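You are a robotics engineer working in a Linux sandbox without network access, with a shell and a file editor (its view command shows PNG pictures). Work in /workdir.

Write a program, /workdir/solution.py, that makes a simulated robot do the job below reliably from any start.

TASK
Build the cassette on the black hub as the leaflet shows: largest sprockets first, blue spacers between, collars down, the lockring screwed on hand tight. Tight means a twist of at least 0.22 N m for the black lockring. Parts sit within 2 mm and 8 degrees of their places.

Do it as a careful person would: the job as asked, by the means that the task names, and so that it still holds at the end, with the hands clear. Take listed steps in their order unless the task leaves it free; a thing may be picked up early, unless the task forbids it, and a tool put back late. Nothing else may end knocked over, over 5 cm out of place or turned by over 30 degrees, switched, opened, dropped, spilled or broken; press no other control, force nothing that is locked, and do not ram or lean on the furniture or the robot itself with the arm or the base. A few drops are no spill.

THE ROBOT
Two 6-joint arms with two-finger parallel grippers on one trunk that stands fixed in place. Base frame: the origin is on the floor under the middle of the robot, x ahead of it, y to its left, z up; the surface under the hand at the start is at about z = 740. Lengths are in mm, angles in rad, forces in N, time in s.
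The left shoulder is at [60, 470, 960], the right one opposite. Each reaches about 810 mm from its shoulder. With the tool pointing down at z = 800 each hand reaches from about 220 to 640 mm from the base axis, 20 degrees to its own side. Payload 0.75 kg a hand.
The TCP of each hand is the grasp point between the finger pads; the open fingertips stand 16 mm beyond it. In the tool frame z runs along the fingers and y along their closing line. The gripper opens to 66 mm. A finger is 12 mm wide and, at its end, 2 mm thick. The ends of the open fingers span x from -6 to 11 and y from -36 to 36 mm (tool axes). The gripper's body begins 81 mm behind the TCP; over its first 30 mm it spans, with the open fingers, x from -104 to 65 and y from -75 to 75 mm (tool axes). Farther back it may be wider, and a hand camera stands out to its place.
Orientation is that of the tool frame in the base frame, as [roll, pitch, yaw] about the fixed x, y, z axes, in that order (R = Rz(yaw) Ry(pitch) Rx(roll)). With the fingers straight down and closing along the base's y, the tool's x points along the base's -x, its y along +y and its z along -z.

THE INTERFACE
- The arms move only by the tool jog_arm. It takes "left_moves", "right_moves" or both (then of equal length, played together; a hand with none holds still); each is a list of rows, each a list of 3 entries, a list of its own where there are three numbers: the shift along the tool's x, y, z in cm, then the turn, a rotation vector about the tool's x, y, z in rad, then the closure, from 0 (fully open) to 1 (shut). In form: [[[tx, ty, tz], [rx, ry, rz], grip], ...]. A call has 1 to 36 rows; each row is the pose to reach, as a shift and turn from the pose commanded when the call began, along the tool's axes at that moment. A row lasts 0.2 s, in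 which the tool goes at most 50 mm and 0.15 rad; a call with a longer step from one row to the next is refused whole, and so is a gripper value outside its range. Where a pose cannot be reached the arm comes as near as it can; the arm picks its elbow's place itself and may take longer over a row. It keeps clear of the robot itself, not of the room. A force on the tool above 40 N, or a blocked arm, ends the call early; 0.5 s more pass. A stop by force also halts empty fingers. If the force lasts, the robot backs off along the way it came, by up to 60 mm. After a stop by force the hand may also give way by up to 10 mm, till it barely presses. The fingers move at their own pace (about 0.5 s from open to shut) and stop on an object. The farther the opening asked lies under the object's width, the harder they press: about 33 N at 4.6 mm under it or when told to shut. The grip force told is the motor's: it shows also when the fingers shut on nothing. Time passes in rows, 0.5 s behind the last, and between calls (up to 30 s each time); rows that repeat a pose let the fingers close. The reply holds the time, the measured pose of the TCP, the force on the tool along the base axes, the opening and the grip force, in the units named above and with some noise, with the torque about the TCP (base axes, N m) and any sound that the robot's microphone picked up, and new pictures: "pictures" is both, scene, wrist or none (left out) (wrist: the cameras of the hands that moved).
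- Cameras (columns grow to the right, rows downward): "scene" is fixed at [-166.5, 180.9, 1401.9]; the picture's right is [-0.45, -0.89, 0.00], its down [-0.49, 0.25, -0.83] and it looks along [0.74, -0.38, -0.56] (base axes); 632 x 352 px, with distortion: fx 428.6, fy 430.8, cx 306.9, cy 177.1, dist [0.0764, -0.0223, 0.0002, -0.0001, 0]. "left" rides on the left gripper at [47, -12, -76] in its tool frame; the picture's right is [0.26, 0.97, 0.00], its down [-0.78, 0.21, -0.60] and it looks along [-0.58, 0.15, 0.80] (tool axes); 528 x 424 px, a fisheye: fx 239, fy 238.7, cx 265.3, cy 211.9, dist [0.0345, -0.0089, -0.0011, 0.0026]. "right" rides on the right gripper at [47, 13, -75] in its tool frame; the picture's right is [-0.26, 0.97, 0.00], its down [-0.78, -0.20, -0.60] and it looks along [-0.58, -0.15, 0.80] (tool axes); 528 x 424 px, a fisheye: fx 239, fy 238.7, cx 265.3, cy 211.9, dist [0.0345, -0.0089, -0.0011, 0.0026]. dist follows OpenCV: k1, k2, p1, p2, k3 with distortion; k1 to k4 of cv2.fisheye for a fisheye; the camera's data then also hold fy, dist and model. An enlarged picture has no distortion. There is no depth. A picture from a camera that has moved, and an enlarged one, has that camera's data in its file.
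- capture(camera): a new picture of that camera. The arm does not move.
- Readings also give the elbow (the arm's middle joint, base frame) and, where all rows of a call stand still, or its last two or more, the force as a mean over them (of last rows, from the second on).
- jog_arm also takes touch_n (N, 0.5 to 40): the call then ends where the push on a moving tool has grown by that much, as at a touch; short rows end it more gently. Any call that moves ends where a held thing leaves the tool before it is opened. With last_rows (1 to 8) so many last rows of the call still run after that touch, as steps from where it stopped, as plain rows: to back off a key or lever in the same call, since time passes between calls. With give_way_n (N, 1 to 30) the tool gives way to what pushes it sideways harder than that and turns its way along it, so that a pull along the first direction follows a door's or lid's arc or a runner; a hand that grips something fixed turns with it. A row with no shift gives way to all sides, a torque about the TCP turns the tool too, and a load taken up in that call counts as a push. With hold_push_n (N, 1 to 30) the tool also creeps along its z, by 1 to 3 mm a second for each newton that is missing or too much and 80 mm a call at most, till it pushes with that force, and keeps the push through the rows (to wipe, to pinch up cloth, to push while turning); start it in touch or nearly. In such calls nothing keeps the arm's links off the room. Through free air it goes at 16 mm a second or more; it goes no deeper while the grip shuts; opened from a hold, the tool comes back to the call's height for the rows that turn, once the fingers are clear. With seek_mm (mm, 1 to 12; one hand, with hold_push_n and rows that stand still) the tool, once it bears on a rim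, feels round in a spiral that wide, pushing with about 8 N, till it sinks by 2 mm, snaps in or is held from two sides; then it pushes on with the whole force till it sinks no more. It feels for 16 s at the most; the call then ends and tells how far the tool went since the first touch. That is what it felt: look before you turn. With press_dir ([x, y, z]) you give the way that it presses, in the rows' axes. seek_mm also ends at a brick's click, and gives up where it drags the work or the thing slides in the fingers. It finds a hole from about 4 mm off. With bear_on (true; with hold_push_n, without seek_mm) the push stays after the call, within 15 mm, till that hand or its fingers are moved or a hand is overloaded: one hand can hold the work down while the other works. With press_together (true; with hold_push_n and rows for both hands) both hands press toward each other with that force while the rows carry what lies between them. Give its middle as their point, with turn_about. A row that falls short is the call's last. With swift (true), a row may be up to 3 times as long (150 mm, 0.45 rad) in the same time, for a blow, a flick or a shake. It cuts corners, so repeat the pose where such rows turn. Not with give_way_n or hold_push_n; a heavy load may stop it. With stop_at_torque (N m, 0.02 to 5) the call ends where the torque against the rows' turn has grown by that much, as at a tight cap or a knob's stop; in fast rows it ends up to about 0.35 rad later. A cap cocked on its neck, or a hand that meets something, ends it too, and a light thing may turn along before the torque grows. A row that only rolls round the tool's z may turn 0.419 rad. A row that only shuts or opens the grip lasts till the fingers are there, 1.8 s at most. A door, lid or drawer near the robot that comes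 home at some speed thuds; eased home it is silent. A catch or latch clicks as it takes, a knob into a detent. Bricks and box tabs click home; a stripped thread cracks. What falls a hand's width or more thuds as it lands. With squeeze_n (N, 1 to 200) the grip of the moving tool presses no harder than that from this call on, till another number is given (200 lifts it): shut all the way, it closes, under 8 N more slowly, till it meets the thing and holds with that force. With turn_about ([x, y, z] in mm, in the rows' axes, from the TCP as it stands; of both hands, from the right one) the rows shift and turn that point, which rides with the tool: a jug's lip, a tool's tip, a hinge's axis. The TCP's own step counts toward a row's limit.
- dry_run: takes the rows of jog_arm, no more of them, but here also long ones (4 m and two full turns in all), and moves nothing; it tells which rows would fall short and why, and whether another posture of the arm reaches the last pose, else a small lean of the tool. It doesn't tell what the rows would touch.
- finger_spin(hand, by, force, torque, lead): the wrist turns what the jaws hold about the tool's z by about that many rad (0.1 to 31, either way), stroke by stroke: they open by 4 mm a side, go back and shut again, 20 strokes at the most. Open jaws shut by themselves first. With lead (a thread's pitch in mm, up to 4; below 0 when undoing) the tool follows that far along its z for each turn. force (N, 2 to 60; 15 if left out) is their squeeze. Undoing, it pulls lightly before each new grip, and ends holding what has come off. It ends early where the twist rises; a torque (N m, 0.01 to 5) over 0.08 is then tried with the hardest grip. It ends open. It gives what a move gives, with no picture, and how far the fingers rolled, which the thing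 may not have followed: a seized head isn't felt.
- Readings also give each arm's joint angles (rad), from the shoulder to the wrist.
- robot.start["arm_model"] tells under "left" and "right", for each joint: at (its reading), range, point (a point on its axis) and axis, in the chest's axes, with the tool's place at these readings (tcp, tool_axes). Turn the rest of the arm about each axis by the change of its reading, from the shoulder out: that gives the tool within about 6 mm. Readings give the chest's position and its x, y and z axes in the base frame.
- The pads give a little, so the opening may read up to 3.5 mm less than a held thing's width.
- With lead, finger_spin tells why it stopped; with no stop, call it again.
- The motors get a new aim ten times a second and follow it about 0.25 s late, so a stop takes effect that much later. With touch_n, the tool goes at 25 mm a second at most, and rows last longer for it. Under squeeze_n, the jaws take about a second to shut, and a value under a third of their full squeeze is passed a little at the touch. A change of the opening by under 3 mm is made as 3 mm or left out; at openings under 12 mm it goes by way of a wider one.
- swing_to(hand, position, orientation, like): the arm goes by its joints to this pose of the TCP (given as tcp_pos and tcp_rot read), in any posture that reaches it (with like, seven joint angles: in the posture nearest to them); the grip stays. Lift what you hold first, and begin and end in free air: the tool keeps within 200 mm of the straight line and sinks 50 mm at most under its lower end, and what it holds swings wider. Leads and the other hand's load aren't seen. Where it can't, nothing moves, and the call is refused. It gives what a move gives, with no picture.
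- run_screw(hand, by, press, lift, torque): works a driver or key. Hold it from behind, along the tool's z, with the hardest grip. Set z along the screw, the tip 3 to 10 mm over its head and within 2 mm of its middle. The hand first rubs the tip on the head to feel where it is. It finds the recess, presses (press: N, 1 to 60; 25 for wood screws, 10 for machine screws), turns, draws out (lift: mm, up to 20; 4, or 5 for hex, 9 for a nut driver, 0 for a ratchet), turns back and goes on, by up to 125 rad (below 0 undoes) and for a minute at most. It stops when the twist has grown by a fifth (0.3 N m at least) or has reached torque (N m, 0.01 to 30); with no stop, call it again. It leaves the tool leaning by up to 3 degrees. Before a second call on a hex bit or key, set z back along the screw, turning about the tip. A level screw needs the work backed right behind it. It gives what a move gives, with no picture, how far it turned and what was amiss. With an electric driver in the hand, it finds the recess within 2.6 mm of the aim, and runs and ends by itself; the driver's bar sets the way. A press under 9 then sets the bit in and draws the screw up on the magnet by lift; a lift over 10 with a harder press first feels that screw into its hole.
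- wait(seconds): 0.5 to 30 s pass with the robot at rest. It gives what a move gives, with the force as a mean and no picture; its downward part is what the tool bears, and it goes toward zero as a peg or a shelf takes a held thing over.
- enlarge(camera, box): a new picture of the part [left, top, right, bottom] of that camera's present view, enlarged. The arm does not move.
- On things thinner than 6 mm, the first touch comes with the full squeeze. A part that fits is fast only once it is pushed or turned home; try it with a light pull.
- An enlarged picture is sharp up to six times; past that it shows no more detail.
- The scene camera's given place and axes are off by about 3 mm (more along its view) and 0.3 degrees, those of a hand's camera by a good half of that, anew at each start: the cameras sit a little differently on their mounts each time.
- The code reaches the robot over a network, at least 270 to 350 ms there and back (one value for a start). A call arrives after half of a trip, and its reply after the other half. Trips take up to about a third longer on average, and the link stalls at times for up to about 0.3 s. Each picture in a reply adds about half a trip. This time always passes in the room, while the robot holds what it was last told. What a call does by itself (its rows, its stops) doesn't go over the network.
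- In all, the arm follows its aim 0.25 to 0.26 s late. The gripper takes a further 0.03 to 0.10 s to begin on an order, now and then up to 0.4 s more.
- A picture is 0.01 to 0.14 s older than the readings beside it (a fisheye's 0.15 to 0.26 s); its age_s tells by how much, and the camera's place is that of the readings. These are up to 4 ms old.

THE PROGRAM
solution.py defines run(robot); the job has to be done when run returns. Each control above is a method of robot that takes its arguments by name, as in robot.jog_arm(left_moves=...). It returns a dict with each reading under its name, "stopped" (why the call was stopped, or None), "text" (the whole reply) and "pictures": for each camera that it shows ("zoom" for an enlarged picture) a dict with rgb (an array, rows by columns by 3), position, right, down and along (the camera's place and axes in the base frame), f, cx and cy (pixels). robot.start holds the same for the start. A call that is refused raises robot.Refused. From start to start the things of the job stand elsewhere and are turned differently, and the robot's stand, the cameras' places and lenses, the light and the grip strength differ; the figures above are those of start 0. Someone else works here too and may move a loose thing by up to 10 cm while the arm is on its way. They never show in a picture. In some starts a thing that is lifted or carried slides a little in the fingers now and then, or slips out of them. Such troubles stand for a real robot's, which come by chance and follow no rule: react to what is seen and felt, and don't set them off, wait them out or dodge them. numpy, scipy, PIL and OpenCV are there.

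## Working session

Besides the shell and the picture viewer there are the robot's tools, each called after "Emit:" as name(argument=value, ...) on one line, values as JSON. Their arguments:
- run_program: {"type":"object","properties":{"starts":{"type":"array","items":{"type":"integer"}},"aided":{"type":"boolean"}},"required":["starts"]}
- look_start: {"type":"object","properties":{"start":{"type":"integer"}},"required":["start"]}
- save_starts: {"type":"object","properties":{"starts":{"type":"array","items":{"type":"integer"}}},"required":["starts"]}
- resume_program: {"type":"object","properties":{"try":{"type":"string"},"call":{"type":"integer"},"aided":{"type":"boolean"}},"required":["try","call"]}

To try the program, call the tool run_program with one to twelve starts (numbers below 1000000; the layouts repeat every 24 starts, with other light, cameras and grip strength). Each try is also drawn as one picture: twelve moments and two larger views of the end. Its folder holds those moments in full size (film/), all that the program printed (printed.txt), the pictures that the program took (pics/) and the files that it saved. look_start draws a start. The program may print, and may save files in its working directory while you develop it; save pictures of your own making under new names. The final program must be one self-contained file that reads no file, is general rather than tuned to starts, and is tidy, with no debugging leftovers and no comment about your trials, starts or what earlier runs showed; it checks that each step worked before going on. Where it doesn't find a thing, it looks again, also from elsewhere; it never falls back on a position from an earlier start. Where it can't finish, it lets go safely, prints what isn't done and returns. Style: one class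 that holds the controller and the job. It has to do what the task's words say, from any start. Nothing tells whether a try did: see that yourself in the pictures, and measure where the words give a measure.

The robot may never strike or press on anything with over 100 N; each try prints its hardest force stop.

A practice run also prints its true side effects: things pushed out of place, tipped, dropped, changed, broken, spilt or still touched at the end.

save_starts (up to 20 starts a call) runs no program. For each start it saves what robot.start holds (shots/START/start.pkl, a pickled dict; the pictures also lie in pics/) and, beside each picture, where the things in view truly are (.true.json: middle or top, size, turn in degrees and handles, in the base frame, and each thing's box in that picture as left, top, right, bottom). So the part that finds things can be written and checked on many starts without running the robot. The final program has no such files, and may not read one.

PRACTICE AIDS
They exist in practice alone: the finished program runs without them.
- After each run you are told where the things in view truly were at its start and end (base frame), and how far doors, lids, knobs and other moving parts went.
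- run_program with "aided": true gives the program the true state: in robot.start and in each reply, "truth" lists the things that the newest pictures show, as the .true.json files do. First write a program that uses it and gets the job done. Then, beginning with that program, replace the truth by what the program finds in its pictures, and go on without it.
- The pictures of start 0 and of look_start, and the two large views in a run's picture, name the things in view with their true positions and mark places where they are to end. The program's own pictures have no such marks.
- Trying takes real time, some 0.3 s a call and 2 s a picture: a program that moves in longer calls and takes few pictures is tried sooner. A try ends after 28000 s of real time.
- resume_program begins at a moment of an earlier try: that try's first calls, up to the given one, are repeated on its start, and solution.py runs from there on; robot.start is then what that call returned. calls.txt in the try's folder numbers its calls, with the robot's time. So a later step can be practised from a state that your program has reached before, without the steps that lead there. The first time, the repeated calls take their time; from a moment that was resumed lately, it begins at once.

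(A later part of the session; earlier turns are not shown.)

```bash
cd /workdir && cat src/m_job.py
```

```text
# ---------------------------------------------------------------- the robot and the job

# How far each joint hangs from its aim at rest, and how far it trails while it moves.
SAG = np.array([0.0, 0.175, 0.11, 0.0, 0.0, 0.0]) * DEG
FRICTION = np.array([0.13, 0.145, 0.09, 0.2, 0.25, 0.2]) * DEG
# Within its friction a joint creeps toward its aim, with these time constants (s).
CREEP = np.array([4.0, 35.0, 6.0, 4.0, 4.0, 4.0])
SHOULDER = np.array([0, 0.1, 0, 0, 0, 0]) * DEG
GOOD_FIT = 0.25  # the share of an outline that a picture has to confirm
STROKE = 55  # degrees that the hand turns to either side when it screws
TIGHT = 0.42  # N m at the wrist at which screwing stops
TIGHT_ENOUGH = 0.29  # N m at the wrist, whose own friction is part of it, for a grip that slips sooner
POOR_GRASP = 0.004  # the score under which a part may be drawn to a better place
BEAR_DOWN = 8.0  # how much lower the soft arm aims to press on a part that it draws
MEETING_POINT = np.array([340.0, -20.0, 930.0])  # where a part changes hands


class CassetteJob:
    """Holds the robot, what is known about the bench and the arms, and the steps of the job.

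    A step that goes wrong raises InterruptedError and is tried again; RuntimeError ends the job."""

    def __init__(self, robot):
        self.robot = robot
        self.reply = robot.start
        self.errors = {hand: ERROR_MEAN.copy() for hand in SIDE}
        self.places = {}
        self.parts = cassette_parts()
        self.hub = None
        self.random = np.random.default_rng(0)
        self.arms = {}
        for hand in SIDE:
            q = read_joints(hand, robot.start)
            mount = inverse(forward(hand, q)) @ picture_pose(robot.start["pictures"][hand])
            self.arms[hand] = Record(q=q, aim=q, offset=np.zeros(6), closure=0.0, mount=mount, lens=None,
                                     load=None, held=None, holding=None)

    # ------------------------------------------------------------ moving

    def note(self, reply):
        self.reply = reply
        for hand, arm in self.arms.items():
            arm.q = read_joints(hand, reply)
        return reply

    def tool(self, hand):
        return true_tool(hand, self.arms[hand].q, self.errors[hand])

    def joints(self, hand, T):
        q = true_joints(hand, T, self.errors[hand])
        if joint_margin(q) < 0.03:
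            raise InterruptedError(f"a pose is out of the {hand} arm's reach")
        return q

    def opening(self, hand):
        return self.reply[hand + "_opening"]

    def lag_scale(self, hand, q, extra=1.0):
        """Friction and sag at the shoulder and the elbow grow with the weight that they bear."""
        load = self.arms[hand].load
        torques = weight_torques(hand, q, extra * load.mass if load else 0.0)
        return np.r_[1.0, np.maximum(torques, 1.0), 1.0, 1.0, 1.0]

    def resting_aim(self, hand, q):
        return q - SAG * self.lag_scale(hand, q, 1.6) - self.arms[hand].offset

    def leading_aim(self, hand, q, speed):
        """The aim at which the joints pass q at this speed."""
        band = FRICTION * self.lag_scale(hand, q)
        return self.resting_aim(hand, q) + np.clip(CREEP * speed, -band, band)

    def fix_aim(self, hand, aim):
        """Gives the arm an absolute aim, so that later relative rows start from a known one."""
        T = forward(hand, aim)
        self.note(self.robot.swing_to(hand=hand, position=T[:3, 3].tolist(), like=np.insert(aim, 2, 0).tolist(),
                                      orientation=Rotation.from_matrix(T[:3, :3]).as_euler("xyz").tolist()))
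        self.arms[hand].aim = aim

    def regain_aims(self, stopped):
        """A stop makes both arms aim at where they stand.  This one is to rest there, the other as it did before."""
        aims = {stopped: self.resting_aim(stopped, self.arms[stopped].q), OTHER[stopped]: self.arms[OTHER[stopped]].aim}
        for arm in self.arms.values():
            arm.aim = arm.q
        for hand, aim in aims.items():
            self.fix_aim(hand, aim)

    def play(self, hand, aims, **options):
        """Sends the arm through these joint aims, with more put between those too far apart for one row.  A stop
        is a trouble, except where the arm is called blocked by nothing while its joints are at their aim."""
        arm = self.arms[hand]
        fine = [aim for a, b in zip([arm.aim] + aims, aims) for aim in in_rows(hand, a, b)]
        for k in range(0, len(fine), 24):
            steps = [inverse(forward(hand, arm.aim)) @ forward(hand, aim) for aim in fine[k:k + 24]]
            rows = [[(step[:3, 3] / 10).tolist(), rotvec(step).tolist(), arm.closure] for step in steps]
            reply = self.note(self.robot.jog_arm(**{hand + "_moves": rows}, **options))
            arm.aim = fine[k:k + 24][-1]
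            trouble = reply["stopped"] or next((key for key in reply if "out of reach" in key), None)
            arrived = np.abs(self.resting_aim(hand, arm.q) - arm.aim).max() < 2.5 * DEG
            if trouble:
                say('  STOP', hand, trouble, (self.resting_aim(hand, arm.q) - arm.aim) / DEG)  # dev
                self.regain_aims(hand)
            self.check_loads()
            if trouble and not ("was blocked;" in trouble and arrived):
                raise InterruptedError(trouble)

    def check_loads(self):
        for hand, arm in self.arms.items():
            part = arm.load
            if part and not arm.holding[0] < self.opening(hand) < arm.holding[1]:
                arm.load, part.state = None, "lost"
                part.pose = blend(part.pose, self.tool(hand) @ arm.held, 0.3)
                raise InterruptedError(f"the {part.name} left the fingers")
            if part:
                part.pose = self.tool(hand) @ arm.held

    def follow(self, hand, path, rest=True):
        """Makes the joints themselves run through path, a pose a row."""
        arm = self.arms[hand]
        speeds = np.diff([arm.q] + path, axis=0) / 0.2
        aims = [self.leading_aim(hand, q, speed) for q, speed in zip([arm.q] + path, [speeds[0], *speeds])]
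        self.play(hand, aims + ([aims[-1], self.resting_aim(hand, path[-1])] if rest else []))

    def swing(self, hand, q):
        """Goes to q along a straight line of the joints, starting and ending gently."""
        start = self.arms[hand].q
        poses = [forward(hand, start + (q - start) * share) for share in np.linspace(0, 1, 9)]
        steps = [inverse(a) @ b for a, b in zip(poses, poses[1:])]
        longest = max(max(np.linalg.norm(s[:3, 3]) / 36, np.linalg.norm(rotvec(s)) / 0.125) for s in steps)
        count = int(max(8 * longest, np.abs(q - start).max() / 0.14)) + 1
        shares = np.cumsum(np.r_[0.3, 0.7, np.ones(count - 1), 0.6, 0.25, 0.08])
        self.follow(hand, [start + (q - start) * share / shares[-1] for share in shares])

    def glide(self, hand, goal, step, rest=True):
        """Takes the tool straight to goal, by so many mm a row."""
        start = self.tool(hand)
        off = inverse(start) @ goal
        count = int(max(np.linalg.norm(off[:3, 3]), 200 * np.linalg.norm(rotvec(off))) / step) + 1
        self.follow(hand, [self.joints(hand, blend(start, goal, (k + 1) / count)) for k in range(count)], rest)

    def creep(self, hand, goal):
        """One step of feedback on the joint readings toward the joints goal; it learns where the joints hang."""
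        arm = self.arms[hand]
        before, band = arm.q, FRICTION * self.lag_scale(hand, goal)
        miss = goal - before
        limit = band * np.where(np.abs(miss) > 0.2 * DEG, 0.95, 0.7)
        lead = np.clip(miss * (CREEP - 1) / 3, -limit, limit)
        self.play(hand, [self.resting_aim(hand, goal) + lead])
        arm.offset += np.r_[1, 0, 1, 1, 1, 1] * 0.15 * np.clip((arm.q - before) * CREEP - miss - lead, -band, band)

    def settle(self, hand, goal, point, sideways, heights, lift=0.0, tries=12):
        """Creeps till this point of the tool is within sideways mm of where the pose goal puts it, and within
        heights above that.  With lift, the shoulder alone keeps the tool so many mm higher."""
        q, aim = self.joints(hand, goal), carry(goal, point)
        rise = carry(true_tool(hand, q - SHOULDER, self.errors[hand]), point) - aim
        for k in range(tries):
            miss = carry(self.tool(hand), point) - aim
            across = np.linalg.norm(miss - rise * miss[2] / rise[2])
            if across < sideways + 0.025 * k and heights[0] < miss[2] < heights[1]:
                break
            self.creep(hand, q - SHOULDER * lift / rise[2])
        say('    settled', k, across, miss[2])  # dev

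    def rest(self, hand):
        self.play(hand, [self.resting_aim(hand, self.arms[hand].q)] * 2)

    def grip(self, hand, width, squeeze=200, down_to=None):
        """Opens or shuts the fingers while the arm rests where it is, or bears down to a pose; returns the opening."""
        arm = self.arms[hand]
        arm.closure = float(np.clip(1 - width / OPEN_WIDTH, 0, 1))
        aim = (self.resting_aim(hand, arm.q) if down_to is None else
               self.leading_aim(hand, self.joints(hand, down_to), 10 * SHOULDER))
        self.play(hand, [aim] * 3, squeeze_n=squeeze)
        return self.opening(hand)

    def spread(self, hand):
        """Opens the fingers in small steps till they press on a bore; returns the opening."""
        for width in range(12, 37, 3):
            if self.grip(hand, width) < width - 4:
                break
        return self.opening(hand)

    # ------------------------------------------------------------ keeping clear of things

    def body(self, hand, q):
        """Balls that cover the arm at the joints q, with its load."""
        arm = self.arms[hand]
        balls = arm_balls(hand, q, self.errors[hand], self.opening(hand))
        if not arm.load:
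            return balls
        return np.vstack([balls, part_balls(arm.load, true_tool(hand, q, self.errors[hand]) @ arm.held)])

    def things(self, but=None, hub=True):
        """What stands on the bench: the slabs, the parts, and the hub with what is on it.  Where the part to be
        left out is hard to get at, the margins around them shrink by its slack."""
        column = ((10, 20), (40, 28), (75, 26), (120, 35)) if hub else ((120, 35),)
        balls = [[[*carry(self.hub, (0, 0, -depth)), radius] for depth, radius in column]]
        balls += [part_balls(part, part.pose) for part in self.parts if part is not but
                  and (part.state in ("home", "found") or part.state == "fitted" and hub)]
        balls, boxes, slack = np.vstack(balls), bench_boxes(self.places, self.parts), but.slack if but else 0
        balls[:, 3] -= slack
        boxes[len(KEEP_OUT):, 5:] -= slack
        return Record(balls=balls, boxes=boxes, front=leaflet_front(self.places, self.parts) + slack)

    def obstacles(self, hand):
        return beside(self.things(), self.body(OTHER[hand], self.arms[OTHER[hand]].q))

    def route(self, hand, goal):
        """The stops of a short, low and near way to the joints goal that keeps clear of things."""
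        others, start = self.obstacles(hand), self.arms[hand].q
        ends = [clearance(self.body(hand, q), others) - 3 for q in (start, goal)]

        def shortfall(stops, limit):
            path = [a + (b - a) * share for a, b in zip(stops, stops[1:])
                    for share in np.linspace(0, 1, 4 + int(np.abs(b - a).max() / 0.05))]
            lack = 0.0
            for q in self.random.permutation(path):
                wanted = min(20, ends[0] + 50 * np.abs(q - start).max(), ends[1] + 50 * np.abs(q - goal).max())
                lack = max(lack, wanted - clearance(self.body(hand, q), others))
                if lack > limit:
                    break
            return lack

        def clear_of(q, up, back):
            return np.clip(q + np.r_[0, -(up + back) / 550, back / 350, 0, 0, 0], *(JOINT_RANGE + (0.1, -0.1)).T)

        def effort(stops):
            held = self.arms[hand].held[:3, 3] if self.arms[hand].load else np.zeros(3)
            far, _, high = np.max([carry(forward(hand, a + (b - a) * share), held) for a, b in zip(stops, stops[1:])
                                   for share in np.linspace(0, 1, 5)], 0)
            return far / 50 + high / 100 + (0.3 + np.abs(np.diff(stops, axis=0) * (3, 3, 2, 1, 1, 1)).max(1)).sum()

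        middle, park = (start + goal) / 2, self.park_joints(hand)
        vias = [[clear_of(q, up, back) for q in via] for up in (20, 50, 90, 130, 170, 230) for back in (0, 80, 180)
                for via in ([goal], [start], [middle], [start, goal], [start, middle, goal])]
        vias += [[], [park], [clear_of(start, 80, 0), park, clear_of(goal, 80, 0)]]
        ways = sorted(([start] + via + [goal] for via in vias), key=effort)
        best, least = ways[0], np.inf
        for stops in ways:
            lack = shortfall(stops, least)
            if lack < least:
                best, least = stops, lack
            if lack <= 0:
                break
        if least > 0: say('  route lacks', hand, least, len(best), np.array(ends))  # dev
        return best[1:]

    def travel(self, hand, goal):
        self.arms[hand].offset = np.zeros(6)
        if np.abs(goal - self.arms[hand].q).max() > 0.03:
            for q in self.route(hand, goal):
                self.swing(hand, q)

    @staticmethod
    def park_joints(hand):
        return joints_for(hand, shift(300, -420 * SIDE[hand], 1080) @ POINT_DOWN)

    def park(self, hand):
        self.travel(hand, self.park_joints(hand))

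    def ease(self, hand, T, others, opening):
        """Up to 1, how comfortably the arm holds the tool at T; below 0 if it cannot."""
        q = true_joints(hand, T, self.errors[hand])
        if joint_margin(q) < 0.15:
            return -1.0
        room = clearance(np.delete(arm_balls(hand, q, self.errors[hand], opening), FINGER_TIPS, 0), others)
        margin = min(joint_margin(q), JOINT_RANGE[1, 1] - q[1])
        comfort = min(margin / 0.7, np.interp(room, (-23, -8, 0, 15), (-1, 0, 0.03, 1)))
        return comfort * (1 - 0.05 * np.abs(q[3::2]).sum())

    # ------------------------------------------------------------ looking

    def look(self, hand):
        arm = self.arms[hand]
        arm.lens = make_view(self.robot.capture(camera=hand)["pictures"][hand], hand, arm.q)
        return self.placed(arm.lens)

    def placed(self, view):
        view.T = true_camera(view, self.errors[view.hand])
        mask_fingers(view, [finger for hand in SIDE for finger in finger_corners(self.tool(hand), self.opening(hand))])
        return view

    def zoom(self, hand, point, radius):
        """An enlarged picture of the ball of this radius about point."""
        arm = self.arms[hand]
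        T = self.tool(hand) @ nudged(arm.mount, self.errors[hand][14:20])
        sight = unit(point - T[:3, 3])
        across = unit(np.cross(sight, T[:3, 1]))
        ring = level(np.arange(8) * np.pi / 4)[:, :2] @ [across, np.cross(sight, across)]
        pixels = project(arm.lens, point + radius * ring, T)
        size = np.array(arm.lens.rgb.shape[1::-1])
        box = np.r_[np.clip(pixels.min(0), 0, size - 40), np.clip(pixels.max(0), 40, size)]
        picture = self.robot.enlarge(camera=hand, box=[int(round(v)) for v in box])["pictures"]["zoom"]
        return self.placed(make_view(picture, hand, arm.q, arm.lens.balance))

    def camera_joints(self, hand, point, sight, distance, above, step):
        """All joints that put the camera so far from point along sight, with point above the picture's middle."""
        sight = unit(sight)
        across = unit(np.cross(sight, (0.3, 0.2, 0.1)))
        eye = pose(np.c_[across, np.cross(sight, across), sight], point - distance * sight)
        to_tool = turn((-above, 0, 0)) @ inverse(self.arms[hand].mount)
        options = [true_joints(hand, eye @ turn_z(a * DEG) @ to_tool, self.errors[hand]) for a in range(0, 360, step)]
        return [q for q in options if joint_margin(q) > 0.12 and abs(q[3]) < 2]

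    def viewpoint(self, hand, point, sights, distance):
        """Joints at which the camera looks at point along one of these sights, the earlier ones preferred."""
        others, now, options = self.obstacles(hand), self.arms[hand].q, []
        for k, sight in enumerate(sights):
            for q in self.camera_joints(hand, point, sight, distance, 22 * DEG, 15):
                room = clearance(self.body(hand, q), others)
                if joint_margin(q) > 0.2 and room > 15:
                    options.append((q, min(joint_margin(q), 0.55) + min(room, 35) / 100 - 0.3 * k / len(sights)
                                    - 0.06 * np.abs(q - now).max()))
        return max(options, key=second, default=(None, 0))[0]

    def aim_camera(self, hand, point, sights, distance):
        q = self.viewpoint(hand, point, sights, distance)
        if q is None:
            raise InterruptedError(f"the {hand} camera has no room to look")
        self.travel(hand, q)

    def look_from(self, point, sights, distance):
        """The hand whose camera can look at point along one of its sights, and its joints; the other hand parks."""
        for hand in sorted(SIDE, key=lambda hand: np.linalg.norm(point - shoulder(hand))):
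            self.park(OTHER[hand])
            q = self.viewpoint(hand, point, sights(hand), distance)
            if q is not None:
                return hand, q
        return None, None

    @staticmethod
    def slant_sights(hand, point, lean, first=0):
        out = outward(hand, point)
        return [lean * level(out + (first + a) * DEG) - UP for a in (0, 30, -30, 60, -60, 100, -100)]

    # ------------------------------------------------------------ finding the things on the bench

    def overview(self):
        """Looks over the bench, from one place after another, till one picture shows all the slabs."""
        for x, y, z in ((350, -140, 1080), (400, -60, 1120), (330, -220, 1100), (300, -100, 1150)):
            self.swing("right", self.joints("right", shift(x, y, z) @ POINT_DOWN))
            view = self.look("right")
            places = find_slabs([view])
            if len(places) == len(SLABS):
                return view, places
        raise InterruptedError("the boards and the hub's foot are not all to be seen")

    def survey(self):
        """Finds the board, the holder and the hub's foot, and calibrates each arm on them."""
        self.swing("left", self.park_joints("left"))
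        view, self.places = self.overview()
        views = [view]
        adjust_bench(views, self.places, self.errors, (12, 8, 5, 3))
        for hand, name in (("right", "board"), ("left", "holder")):
            point = np.r_[(self.places["foot"][:2] + self.places[name][:2]) / 2, TABLE_Z]
            out = level(outward(hand, point))
            side = np.cross(UP, out) * SIDE[hand]
            for lean, sideways, distance, roll in ((0.3, 0, 340, 0), (0.5, 0.5, 340, 1.3), (1.1, 0, 340, 0.2),
                                                   (0.5, -0.5, 340, -1.3), (0.15, 0, 300, -2.2)):
                options = self.camera_joints(hand, point, lean * out + sideways * side - UP, distance, 18 * DEG, 6)
                if options:
                    self.swing(hand, min(options, key=lambda q: abs(q[5] - roll) + 0.4 * abs(q[3])))
                    views.append(self.look(hand))
                    align_view(views[-1], self.places)
                    counts = adjust_bench(views, self.places, self.errors, (8, 4, 2.5))
            self.swing(hand, self.park_joints(hand))
            say('survey', hand, [tuple(c.values()) for c in counts])  # dev
            own = [count for view, count in zip(views, counts) if view.hand == hand]
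            if sum(count[name] >= 15 and count["foot"] >= 8 for count in own) < 3:
                raise InterruptedError(f"the pictures of the {name} do not agree")
        for name in ("board", "holder"):
            self.put_slab(name, self.places[name])

    def put_slab(self, name, place):
        self.places[name] = place
        for part in self.parts:
            if part.slab == name and part.state == "home":
                part.pose = slab_pose(place) @ part.home

    def find_slab(self, name):
        """Measures a slab anew, as it may have been moved."""
        old = self.places[name]
        middle = slab_pose(old)[:3, 3]
        hand, q = self.look_from(middle, lambda hand: self.slant_sights(hand, middle, 0.3), 330)
        if hand is None:
            return
        self.travel(hand, q)
        view = self.look(hand)
        rough = find_slabs([view], self.places).get(name, old)
        starts = old, np.r_[rough[:2], old[2] + wrap(rough[2] - old[2], np.pi)]
        place, count = max((fit_slab(view, name, start) for start in starts), key=second)
        say('slab', name, place - old, count, rough - old)  # dev
        if count >= 25:
            self.put_slab(name, place)

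    def find_hub(self):
        """Measures the top of the freehub and the direction of its ribs."""
        self.hub = slab_pose(self.places["foot"]) @ shift(0, 0, HUB_HEIGHT)
        top = self.hub[:3, 3]
        rounds, ribs = hub_outlines()
        for first in (0, 40, -40):
            self.aim_camera("right", top, self.slant_sights("right", top, 0.75, first), 150)
            view = self.zoom("right", top - 10 * UP, 36)
            T = match(view, rounds, deeper(view, self.hub, np.arange(-9, 9.1, 1.5)), 10)
            T = match(view, ribs, [T @ turn_z(k * DEG) for k in range(-20, 20, 2)], 0.4)
            T, share = refine([view], np.vstack([rounds, ribs]), T, [2, 2, 2, 0, 0, 0.05])
            say('hub', T[:3, 3], (inverse(self.hub) @ T)[:3, 3], rotvec(inverse(self.hub) @ T) / DEG, share)  # dev
            if share > 0.45:
                self.hub = T
                return
        raise InterruptedError("the freehub is not to be seen over its foot")

    def see_hub(self, view, covers):
        """The hub's pose as this view shows it behind these covers and the parts on it, and how well it fits."""
        view.covers = covers + [part_cover(part, part.pose) for part in self.parts if part.state == "fitted"][-3:]
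        outline = np.vstack(hub_outlines())
        guesses = [match(view, outline, deeper(view, self.hub, depths), 9) for depths in ((-2, 0, 2), (-6, -4), (4, 6))]
        return max((refine([view], outline, T, [2, 2, 2, 0.001, 0.001, 0.001]) for T in guesses), key=second)
```

```bash
cd /workdir && cat src/a_head.py src/f_fit.py src/g_spot.py src/z_dev.py src/c_cam.py
```

```text
"""Builds the cassette on the black hub.

The hand cameras first survey the bench, which also calibrates both arms.  Each part is then found, gripped,
measured in the fingers, lined up with the splines of the freehub by sight, slid on and checked.  The lockring
is screwed on last.  Lengths are in mm and angles in rad; poses are 4 x 4 matrices.
"""
from contextlib import suppress
from functools import lru_cache
from itertools import islice, product
from types import SimpleNamespace as Record

import cv2
import numpy as np
from scipy.ndimage import map_coordinates
from scipy.spatial.distance import cdist
from scipy.spatial.transform import Rotation

DEG = np.pi / 180
UP = np.array([0.0, 0.0, 1.0])
TABLE_Z = 740.0


# ---------------------------------------------------------------- finding a known outline in a picture

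def edge_maps(view, step):
    """For eight directions, how clearly an edge of that direction shows in the picture, shrunk by step."""
    small, free = (cv2.resize(image, None, fx=1 / step, fy=1 / step, interpolation=cv2.INTER_AREA)
                   for image in (view.rgb, view.free))
    gx, gy = (cv2.Sobel(np.sqrt(small + 0.05), -1, *order) for order in ((1, 0), (0, 1)))
    strength = [np.linalg.norm(np.cos(a) * gx + np.sin(a) * gy, axis=-1) for a in np.arange(8) * np.pi / 8]
    clear = [np.maximum(strength[k] - strength[(k + 4) % 8], 0) for k in range(8)]
    floor = 0.05 + 2 * np.median(strength[0])
    maps = [(c / (c + floor)).astype(np.float32) for c in clear]
    return free * np.array([cv2.GaussianBlur(m, (0, 0), 0.8) - cv2.GaussianBlur(m, (0, 0), 5) for m in maps])


def in_sight(view, outline, T):
    """Those points of the outline at T that face the camera, lie in the picture and are not covered."""
    sight = unit(carry(inverse(T), view.T[:3, 3]) - outline[:, 0])
    outline = outline[np.einsum("nij,nj->ni", outline[:, 2:], sight).max(1) > 0.1]
    points = carry(T, outline[:, 0])
    free = sample(view.free, project(view, points)) > 0.99
    for cover in view.covers:
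        eye, local = carry(inverse(cover.T), view.T[:3, 3]), carry(inverse(cover.T), points)
        share = (np.array(cover.levels)[:, None] - eye[2]) / (local[:, 2] - eye[2])
        radius = np.linalg.norm((eye + share[..., None] * (local - eye))[..., :2], axis=-1)
        free &= ((share > 1) | (radius < cover.inner) | (radius > cover.outer)).all(0)
    return outline[free]


def matches(view, outline, poses, reach, step=2):
    """These poses, each shifted across the line of sight by up to reach mm to where it fits best; the best first."""
    if step not in view.maps:
        view.maps[step] = edge_maps(view, step)
    distance = np.linalg.norm(poses[0][:3, 3] - view.T[:3, 3])
    span = int(reach * view.focal[0] / distance / step) + 1
    padded = np.pad(view.maps[step], ((0, 0), (span, span + 1), (span, span + 1)))
    windows = np.lib.stride_tricks.sliding_window_view(padded, (2 * span + 1,) * 2, (1, 2))
    found = []
    for T in poses:
        seen = in_sight(view, outline, T)
        pixels, normals = edge_normals(view, carry(T, seen[:, 0]), seen[:, 1] @ T[:3, :3].T)
        column, row = ((pixels + 0.5) / step).astype(int).T
        direction = np.round(np.arctan2(normals[:, 1], normals[:, 0]) * 8 / np.pi).astype(int) % 8
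        score = windows[direction, row, column].sum(0) / (len(seen) + 0.1 * len(outline))
        found.append((score.max(), T, np.array(np.unravel_index(score.argmax(), score.shape))[::-1] - span))
    across = view.T[:3, :2].T
    for _, T, offset in sorted(found, key=lambda entry: -entry[0]):
        slope = project(view, T[:3, 3] + across) - project(view, T[:3, 3])
        yield pose(p=np.linalg.solve(slope.T, step * offset) @ across) @ T


def match(view, outline, poses, reach):
    return next(matches(view, outline, poses, reach))


def outline_edges(view, outline, T, reach):
    """The edges in the picture that lie within reach pixels of the outline at T."""
    seen = in_sight(view, outline, T)
    pixels, normals = edge_normals(view, carry(T, seen[:, 0]), seen[:, 1] @ T[:3, :3].T)
    offsets = np.arange(-reach - 1.5, reach + 1.51, 0.5)
    line, along = pixels[:, None] + normals[:, None] * offsets[:, None], normals[:, None, ::-1] * (1, -1)
    left, right = sample(view.rgb, line - along), sample(view.rgb, line + along)
    rgb = (left + right) / 2
    strength = np.linalg.norm(rgb[:, 4:] - rgb[:, :-4], axis=-1)
    straight = np.linalg.norm(left - right, axis=-1)[:, 2:-2] < 0.6 * strength
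    offset, peak = peaks(strength, offsets[2:-2], straight, reach)
    return Record(points=seen[:, 0], pixels=pixels + normals * offset[:, None], normals=normals, seen=peak > 0.035)


def refine(views, outline, T, spread, reaches=(4, 2.5, 1.5), prior=None):
    """Fits the outline's pose to the edges; returns it with the share of the outline that was confirmed."""
    prior = T if prior is None else prior
    x = np.r_[(inverse(prior) @ T)[:3, 3], rotvec(inverse(prior) @ T)]
    for reach in reaches:
        found = [outline_edges(view, outline, nudged(prior, x), reach) for view in views]

        def residual(x):
            return np.concatenate([edge_misses(view, carry(nudged(prior, x), edges.points), edges)
                                   for view, edges in zip(views, found)])

        x = solve(residual, x, np.array(spread, float), 0.3 + reach / 4, rounds=2)
    count = sum(len(edges.points) for edges in found)
    return nudged(prior, x), (np.abs(residual(x)) < 0.8).sum() / (count + 0.1 * len(outline) * len(views))


def deeper(view, T, steps):
    """T moved along the line of sight by each of these distances."""
    return [pose(p=step * unit(T[:3, 3] - view.T[:3, 3])) @ T for step in steps]


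def find_part(view, part, guesses, reach, twist, spread):
    """The part's pose in this view, within reach mm and twist degrees of one of the guesses, and how well it fits."""
    side = 1 if (view.T[:3, 3] - guesses[0][:3, 3]) @ guesses[0][:3, 2] > 0 else -1
    outlines = part_outlines(part.kind, part.teeth, side)
    whole = np.vstack(outlines)
    twists = np.arange(-twist, twist + 0.1) * DEG if part.teeth else [0]
    if part.teeth and twist >= 20:
        rough = [match(view, outline, [T @ turn_z(a) for T in guesses for a in angles], reach)
                 for outline, angles in ((outlines[0], twists[::2]), (outlines[1], twists[::2] * 9 / part.teeth))]
        guesses = [rough[0] @ turn_z(k * 40 * DEG) for k in range(9)]
        guesses += [rough[1] @ turn_z(k * 2 * np.pi / part.teeth) for k in range(part.teeth)]
        T = match(view, whole, guesses, 1)
        T = match(view, whole, [U @ turn_z(a * DEG) for U in deeper(view, T, range(-4, 5, 2)) for a in (-1, 0, 1)], 1)
    else:
        T = match(view, whole, [T @ turn_z(a) for T in guesses for a in twists], reach)
    return refine([view], whole, T, np.r_[spread, 0.05 * bool(part.teeth)])


def front_plate(part, side):
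    """The teeth and the level of the plate that shows best from this side."""
    return (24, -part.rim) if part.teeth == 30 and side > 0 else (part.teeth, part.rim)


def rough_outline(part, side):
    """A part's outline about its front plate, without the features that depend on the turn of its splines."""
    if part.teeth:
        return np.vstack([teeth_outline(front_plate(part, side)[0], [(0, side)]), circle(16.8, [(0, side)], True)])
    return part_outlines(part.kind, 0, side)[0] - np.outer((1, 0, 0, 0), part.rim * UP)


def levelled(T):
    axis = np.cross(T[:3, 2], UP) * np.sign(T[2, 2])
    return pose(turn(unit(axis) * np.arccos(min(abs(T[2, 2]), 1)))[:3, :3] @ T[:3, :3], T[:3, 3])


def facing(view, T):
    return T if (view.T[:3, 3] - T[:3, 3]) @ T[:3, 2] > 0 else T @ TURN_OVER


def colour_fits(view, part, T):
    """Whether the part's face at T has the right colour."""
    ring = ((part.bore + 1 + min(part.radius, 21)) / 2 * level(np.arange(36) * 10 * DEG) + UP * part.height / 2)
    rgb = sample(view.rgb, project(view, carry(facing(view, T), ring)), 1.0)
    blue, dark = np.mean(tint(rgb, "blue") > 1) > 0.5, np.mean(rgb.max(1) < 0.6) > 0.5
    return {"spacer": blue, "lockring": dark and not blue, "sprocket": not blue}[part.kind]


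def either_side(view, part, T, share):
    """The pose T and its fit or, if that fits clearly better, the same with the part turned over."""
    if part.height < 3:
        return T, share
    over = T @ shift(0, 0, part.rim) @ TURN_OVER @ shift(0, 0, -part.rim)
    over, other = find_part(view, part, deeper(view, over, (-2, 0, 2)), 2, 20, [3, 3, 3, 0.05, 0.05])
    return (over, other) if other > share + 0.05 else (T, share)


def close_in(view, part, guess):
    """The part's pose and its fit, from a guess of its front plate that may be off and the wrong side up."""
    tilts = [np.array([a, b, 0]) * DEG for a in range(-10, 11, 5) for b in range(-10, 11, 5)]
    fits = []
    for side, flip in ((1, np.eye(4)), (-1, TURN_OVER))[:1 + (part.height > 3)]:
        outline, T = rough_outline(part, side), facing(view, guess) @ flip
        teeth, middle = front_plate(part, side)
        twists = np.array([-2, 0, 2]) * np.pi / 3 / teeth if teeth else [0]
        for size in (1.0, 0.5):
            depths = [U for start in (T, levelled(T)) for U in deeper(view, start, size * np.arange(-15, 16, 3))]
            T = match(view, outline, [U @ turn_z(size * a) for U in depths for a in twists], 8 * size)
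            T = match(view, outline, [T @ turn(size * tilt) for tilt in tilts], 2)
        fits.append(find_part(view, part, [T @ shift(0, 0, -middle)], 2, 20, [3, 3, 3, 0.05, 0.05]))
    T, share = either_side(view, part, *max(fits, key=second))
    edge_on = abs(T[:3, 2] @ unit(T[:3, 3] - view.T[:3, 3])) < 0.2
    sunk = T[2, 3] - part.radius * np.hypot(*T[:2, 2]) < TABLE_Z - 9
    return T, share if colour_fits(view, part, T) and not edge_on and not sunk else 0.0


def mirrored(view, T):
    """The other pose in which a flat ring at T has the same outline."""
    return pose(turn(np.pi * unit(T[:3, 3] - view.T[:3, 3]))[:3, :3] @ T[:3, :3] @ turn_z(np.pi)[:3, :3], T[:3, 3])


def spot(view, part, point, reach):
    """The part's pose and its fit, if it rests in any way within reach mm of this point of a surface."""
    eye, guesses = view.T[:3, 3], []
    for k in np.arange(0.5, 170):
        tilt = np.arccos(1 - k / 170) if k > 1 else 0.0
        for lift in (2, 14):
            height = part.radius * np.sin(tilt) + lift
            centre = eye + (point + 15 * UP - eye) * (eye[2] - point[2] - height) / (eye[2] - point[2] - 15)
            T = facing(view, pose(p=centre) @ turn_z(2.4 * k) @ turn_y(tilt))
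            if T[:3, 2] @ unit(eye - centre) > 0.3:
                guesses += [T @ turn_z(2 * np.pi / 3 * n / max(part.teeth, 1)) for n in range(3 if part.teeth else 1)]
    view.maps[4] = edge_maps(view, 4)
    unmasked = Record(**{**vars(view), "free": np.ones_like(view.free)})
    fits = []
    for side, flip in ((1, np.eye(4)), (-1, TURN_OVER))[:1 + (part.teeth == 30)]:
        tried = []
        for T in islice(matches(unmasked, rough_outline(part, side), [T @ flip for T in guesses], reach, 4), 150):
            if all(np.linalg.norm(T[:2, 3] - U[:2, 3]) > 12 or T[:3, 2] @ U[:3, 2] < 0.9 for U in tried):
                tried.append(T)
        fits += [close_in(view, part, T) for T in tried[:3 if part.teeth == 30 else 7]]
    return max(fits, key=second)


import pickle, traceback, time
np.set_printoptions(linewidth=200, suppress=True, precision=2)
LOG = []
OUT = open('dev.txt', 'w')
def say(*a):
    print(*[round(float(x), 2) if isinstance(x, (float, np.floating)) else x for x in a], file=OUT, flush=True)
class Spy:
    def __init__(self, robot):
        self._r = robot; self.start = robot.start; self.Refused = robot.Refused; self.n = 0
    def __getattr__(self, name):
        def call(**k):
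            r = getattr(self._r, name)(**k); self.n += 1
            LOG.append((name, k, {a: b for a, b in r.items() if a not in ('text', 'pictures')}))
            if r.get('stopped') or any('reach' in a for a in r): say('call', self.n, name, 't', r.get('t'), 'STOP', r.get('stopped'), [(a, r[a]) for a in r if 'reach' in a], r.get('left_tcp_pos'), r.get('right_tcp_pos'))
            if r.get('heard'): say('call', self.n, 'heard', r['heard'])
            return r
        return call
VIEWS = []
T0 = time.time()
def keep(view, tag, part=None, T=None, hub=None):
    d = next((d for d in VIEWS[::-1] if d['id'] == id(view)), None)
    if d is not None and tag == 'spot' and T is None: d['rgb'] = cv2.resize(d['rgb'], None, fx=1/3, fy=1/3, interpolation=cv2.INTER_AREA)
    if d is not None: d.update(tag=tag, part=part and part.name, fit=T, hub=hub, covers=view.covers, guess=None if part is None else part.pose)
def mark(job, name):
    say('##', name, 'call', job.robot.n, 't', job.reply.get('t'), 'real', int(time.time() - T0))
    state = {k: v for k, v in vars(job).items() if k != 'robot' and not callable(v)}
    state['reply'] = {k: v for k, v in job.reply.items() if k != 'pictures'}
    state['arms'] = {h: Record(**vars(a)) for h, a in job.arms.items()}
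    for a in state['arms'].values():
        if a.lens is not None: a.lens = Record(**{**vars(a.lens), 'rgb': np.zeros(a.lens.rgb.shape, bool)[..., :1], 'free': None, 'maps': None})
    pickle.dump(state, open('state_%d.pkl' % job.robot.n, 'wb'))
def dev(job_steps, resume=None):
    def run(robot):
        if resume:
            job = CassetteJob.__new__(CassetteJob); vars(job).update(pickle.load(open('/workdir/runs/%s/state_%d.pkl' % resume, 'rb')))
            job.robot = Spy(robot); job.robot.n = resume[1]
        else:
            job = CassetteJob(Spy(robot))
        def placed(v, _f=job.placed):
            v = _f(v); d = {k: x for k, x in vars(v).items() if k not in ('free', 'maps')}; d['rgb'] = np.clip(v.rgb * v.balance + 0.5, 0, 255).astype('u1'); d['call'] = job.robot.n
            d['tools'] = {h: job.tool(h) for h in SIDE}; d['open'] = {h: job.reply[h + '_opening'] for h in SIDE}; d['id'] = id(v)
            VIEWS.append(d); return v
        job.placed = placed
        try:
            job_steps(job)
        except Exception:
            print(traceback.format_exc()[-1500:]); say('CRASH', traceback.format_exc()[-1500:])
        say('## end call', job.robot.n, 't', job.reply.get('t'), 'real', int(time.time() - T0))
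        pickle.dump(dict(log=LOG, views=VIEWS, errors=job.errors, places=job.places, hub=job.hub), open('log.pkl', 'wb'))
    return run
run = dev(CassetteJob.build)


# ---------------------------------------------------------------- pictures

def picture_pose(picture):
    axes = np.array([picture["right"], picture["down"], picture["along"]], float).T
    return pose(Rotation.from_matrix(axes).as_matrix(), picture["position"])


def make_view(picture, hand, q, balance=None):
    """A hand camera's picture with its lens data, and its colours in units of the bench's grey."""
    rgb = cv2.GaussianBlur(np.asarray(picture["rgb"], np.float32), (0, 0), 0.7 if "dist" in picture else 1.0)
    if balance is None:
        top = rgb.max(2)
        plain = (rgb.sum(2) > 150) & (top - rgb.min(2) < 0.3 * top) & (top < 245)
        balance = np.median(rgb[plain], 0) if plain.sum() > 500 else np.full(3, 128, np.float32)
    T = picture_pose(picture)
    return Record(hand=hand, q=q, mount=inverse(forward(hand, q)) @ T, T=T, rgb=rgb / balance, balance=balance,
                  focal=np.array([picture["f"], picture.get("fy", picture["f"])]),
                  centre=np.array([picture["cx"], picture["cy"]]), fisheye=picture.get("dist"))


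def fisheye_radius(angle, k):
    a2 = angle ** 2
    return angle * (1 + a2 * (k[0] + a2 * (k[1] + a2 * (k[2] + a2 * k[3]))))


def project(view, points, T=None):
    T = view.T if T is None else T
    c = (np.asarray(points, float) - T[:3, 3]) @ T[:3, :3]
    if view.fisheye is None:
        scale = 1 / np.maximum(c[..., 2], 1e-3)
    else:
        r = np.maximum(np.hypot(c[..., 0], c[..., 1]), 1e-9)
        scale = fisheye_radius(np.minimum(np.arctan2(r, c[..., 2]), 1.5), view.fisheye) / r
    return c[..., :2] * scale[..., None] * view.focal + view.centre


def sample(image, pixels, fill=0.0):
    where = [pixels[..., 1], pixels[..., 0]]
    if image.ndim == 2:
        return map_coordinates(image, where, order=1, cval=fill)
    return np.stack([map_coordinates(image[..., c], where, order=1, cval=fill) for c in range(image.shape[2])], -1)


def plane_image(view, T, half, step):
    """The picture as it would be painted on the x-y plane of T, for +-half mm about its origin."""
    ticks = np.arange(-round(half / step), round(half / step) + 1) * step
    x, y = np.meshgrid(ticks, ticks)
    pixels = project(view, carry(T, np.stack([x, y, np.zeros_like(x)], -1))).astype(np.float32)
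    return cv2.remap(view.rgb, pixels[..., 0], pixels[..., 1], cv2.INTER_LINEAR)


def tint(rgb, colour):
    """About 1 where the colour is seen and about 0 on anything grey, whatever the brightness."""
    r, g, b = np.moveaxis(rgb, -1, 0)
    total = r + g + b + 0.12
    if colour == "wood":
        return np.minimum(r - b, 4 * (g - b)) / total / 0.25
    if colour == "blue":
        return (b - r) / total / 0.2
    return (r - 2 * g + b) / total / 0.5


def edge_normals(view, points, tangents):
    """Pixels of edge points, and the unit normals there: to the right of the tangent, seen from the camera."""
    pixels = project(view, points)
    along = unit(project(view, points + 0.2 * tangents) - pixels)
    return pixels, np.stack([-along[:, 1], along[:, 0]], -1)


def peaks(strength, offsets, allowed, reach):
    """The best allowed peak in each row, near ones preferred: its offset and its strength."""
    inner = strength[:, 1:-1]
    is_peak = (inner >= strength[:, :-2]) & (inner >= strength[:, 2:]) & allowed[:, 1:-1]
    k = 1 + np.argmax(np.where(is_peak, inner * (1 - 0.4 * (offsets[1:-1] / reach) ** 2), 0), 1)
    rows = np.arange(len(k))
    before, at, after = strength[rows, k - 1], strength[rows, k], strength[rows, k + 1]
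    fine = 0.5 * (before - after) / np.minimum(before - 2 * at + after, -1e-6)
    return offsets[k] + (offsets[1] - offsets[0]) * np.clip(fine, -1, 1), at * is_peak[rows, k - 1]


def colour_edges(view, points, tangents, colour, reach):
    """Where a coloured thing ends against the bright bench, within reach pixels of these outline points."""
    pixels, normals = edge_normals(view, points, tangents)
    offsets = np.arange(-reach - 4, reach + 4.01, 0.5)
    rgb = sample(view.rgb, pixels[:, None] + normals[:, None] * offsets[:, None])
    cue = tint(rgb, colour)
    allowed = (cue[:, 2:-14] > 0.45) & (np.abs(cue[:, 14:-2]) < 0.4) & (rgb[:, 16:].mean(-1) > 0.3)
    offset, strength = peaks(cue[:, 6:-10] - cue[:, 10:-6], offsets[8:-8], allowed, reach)
    return Record(pixels=pixels + normals * offset[:, None], normals=normals, seen=strength > 0.25)


def edge_misses(view, points, edges, T=None):
    return ((project(view, points, T) - edges.pixels) * edges.normals).sum(1)[edges.seen]
```

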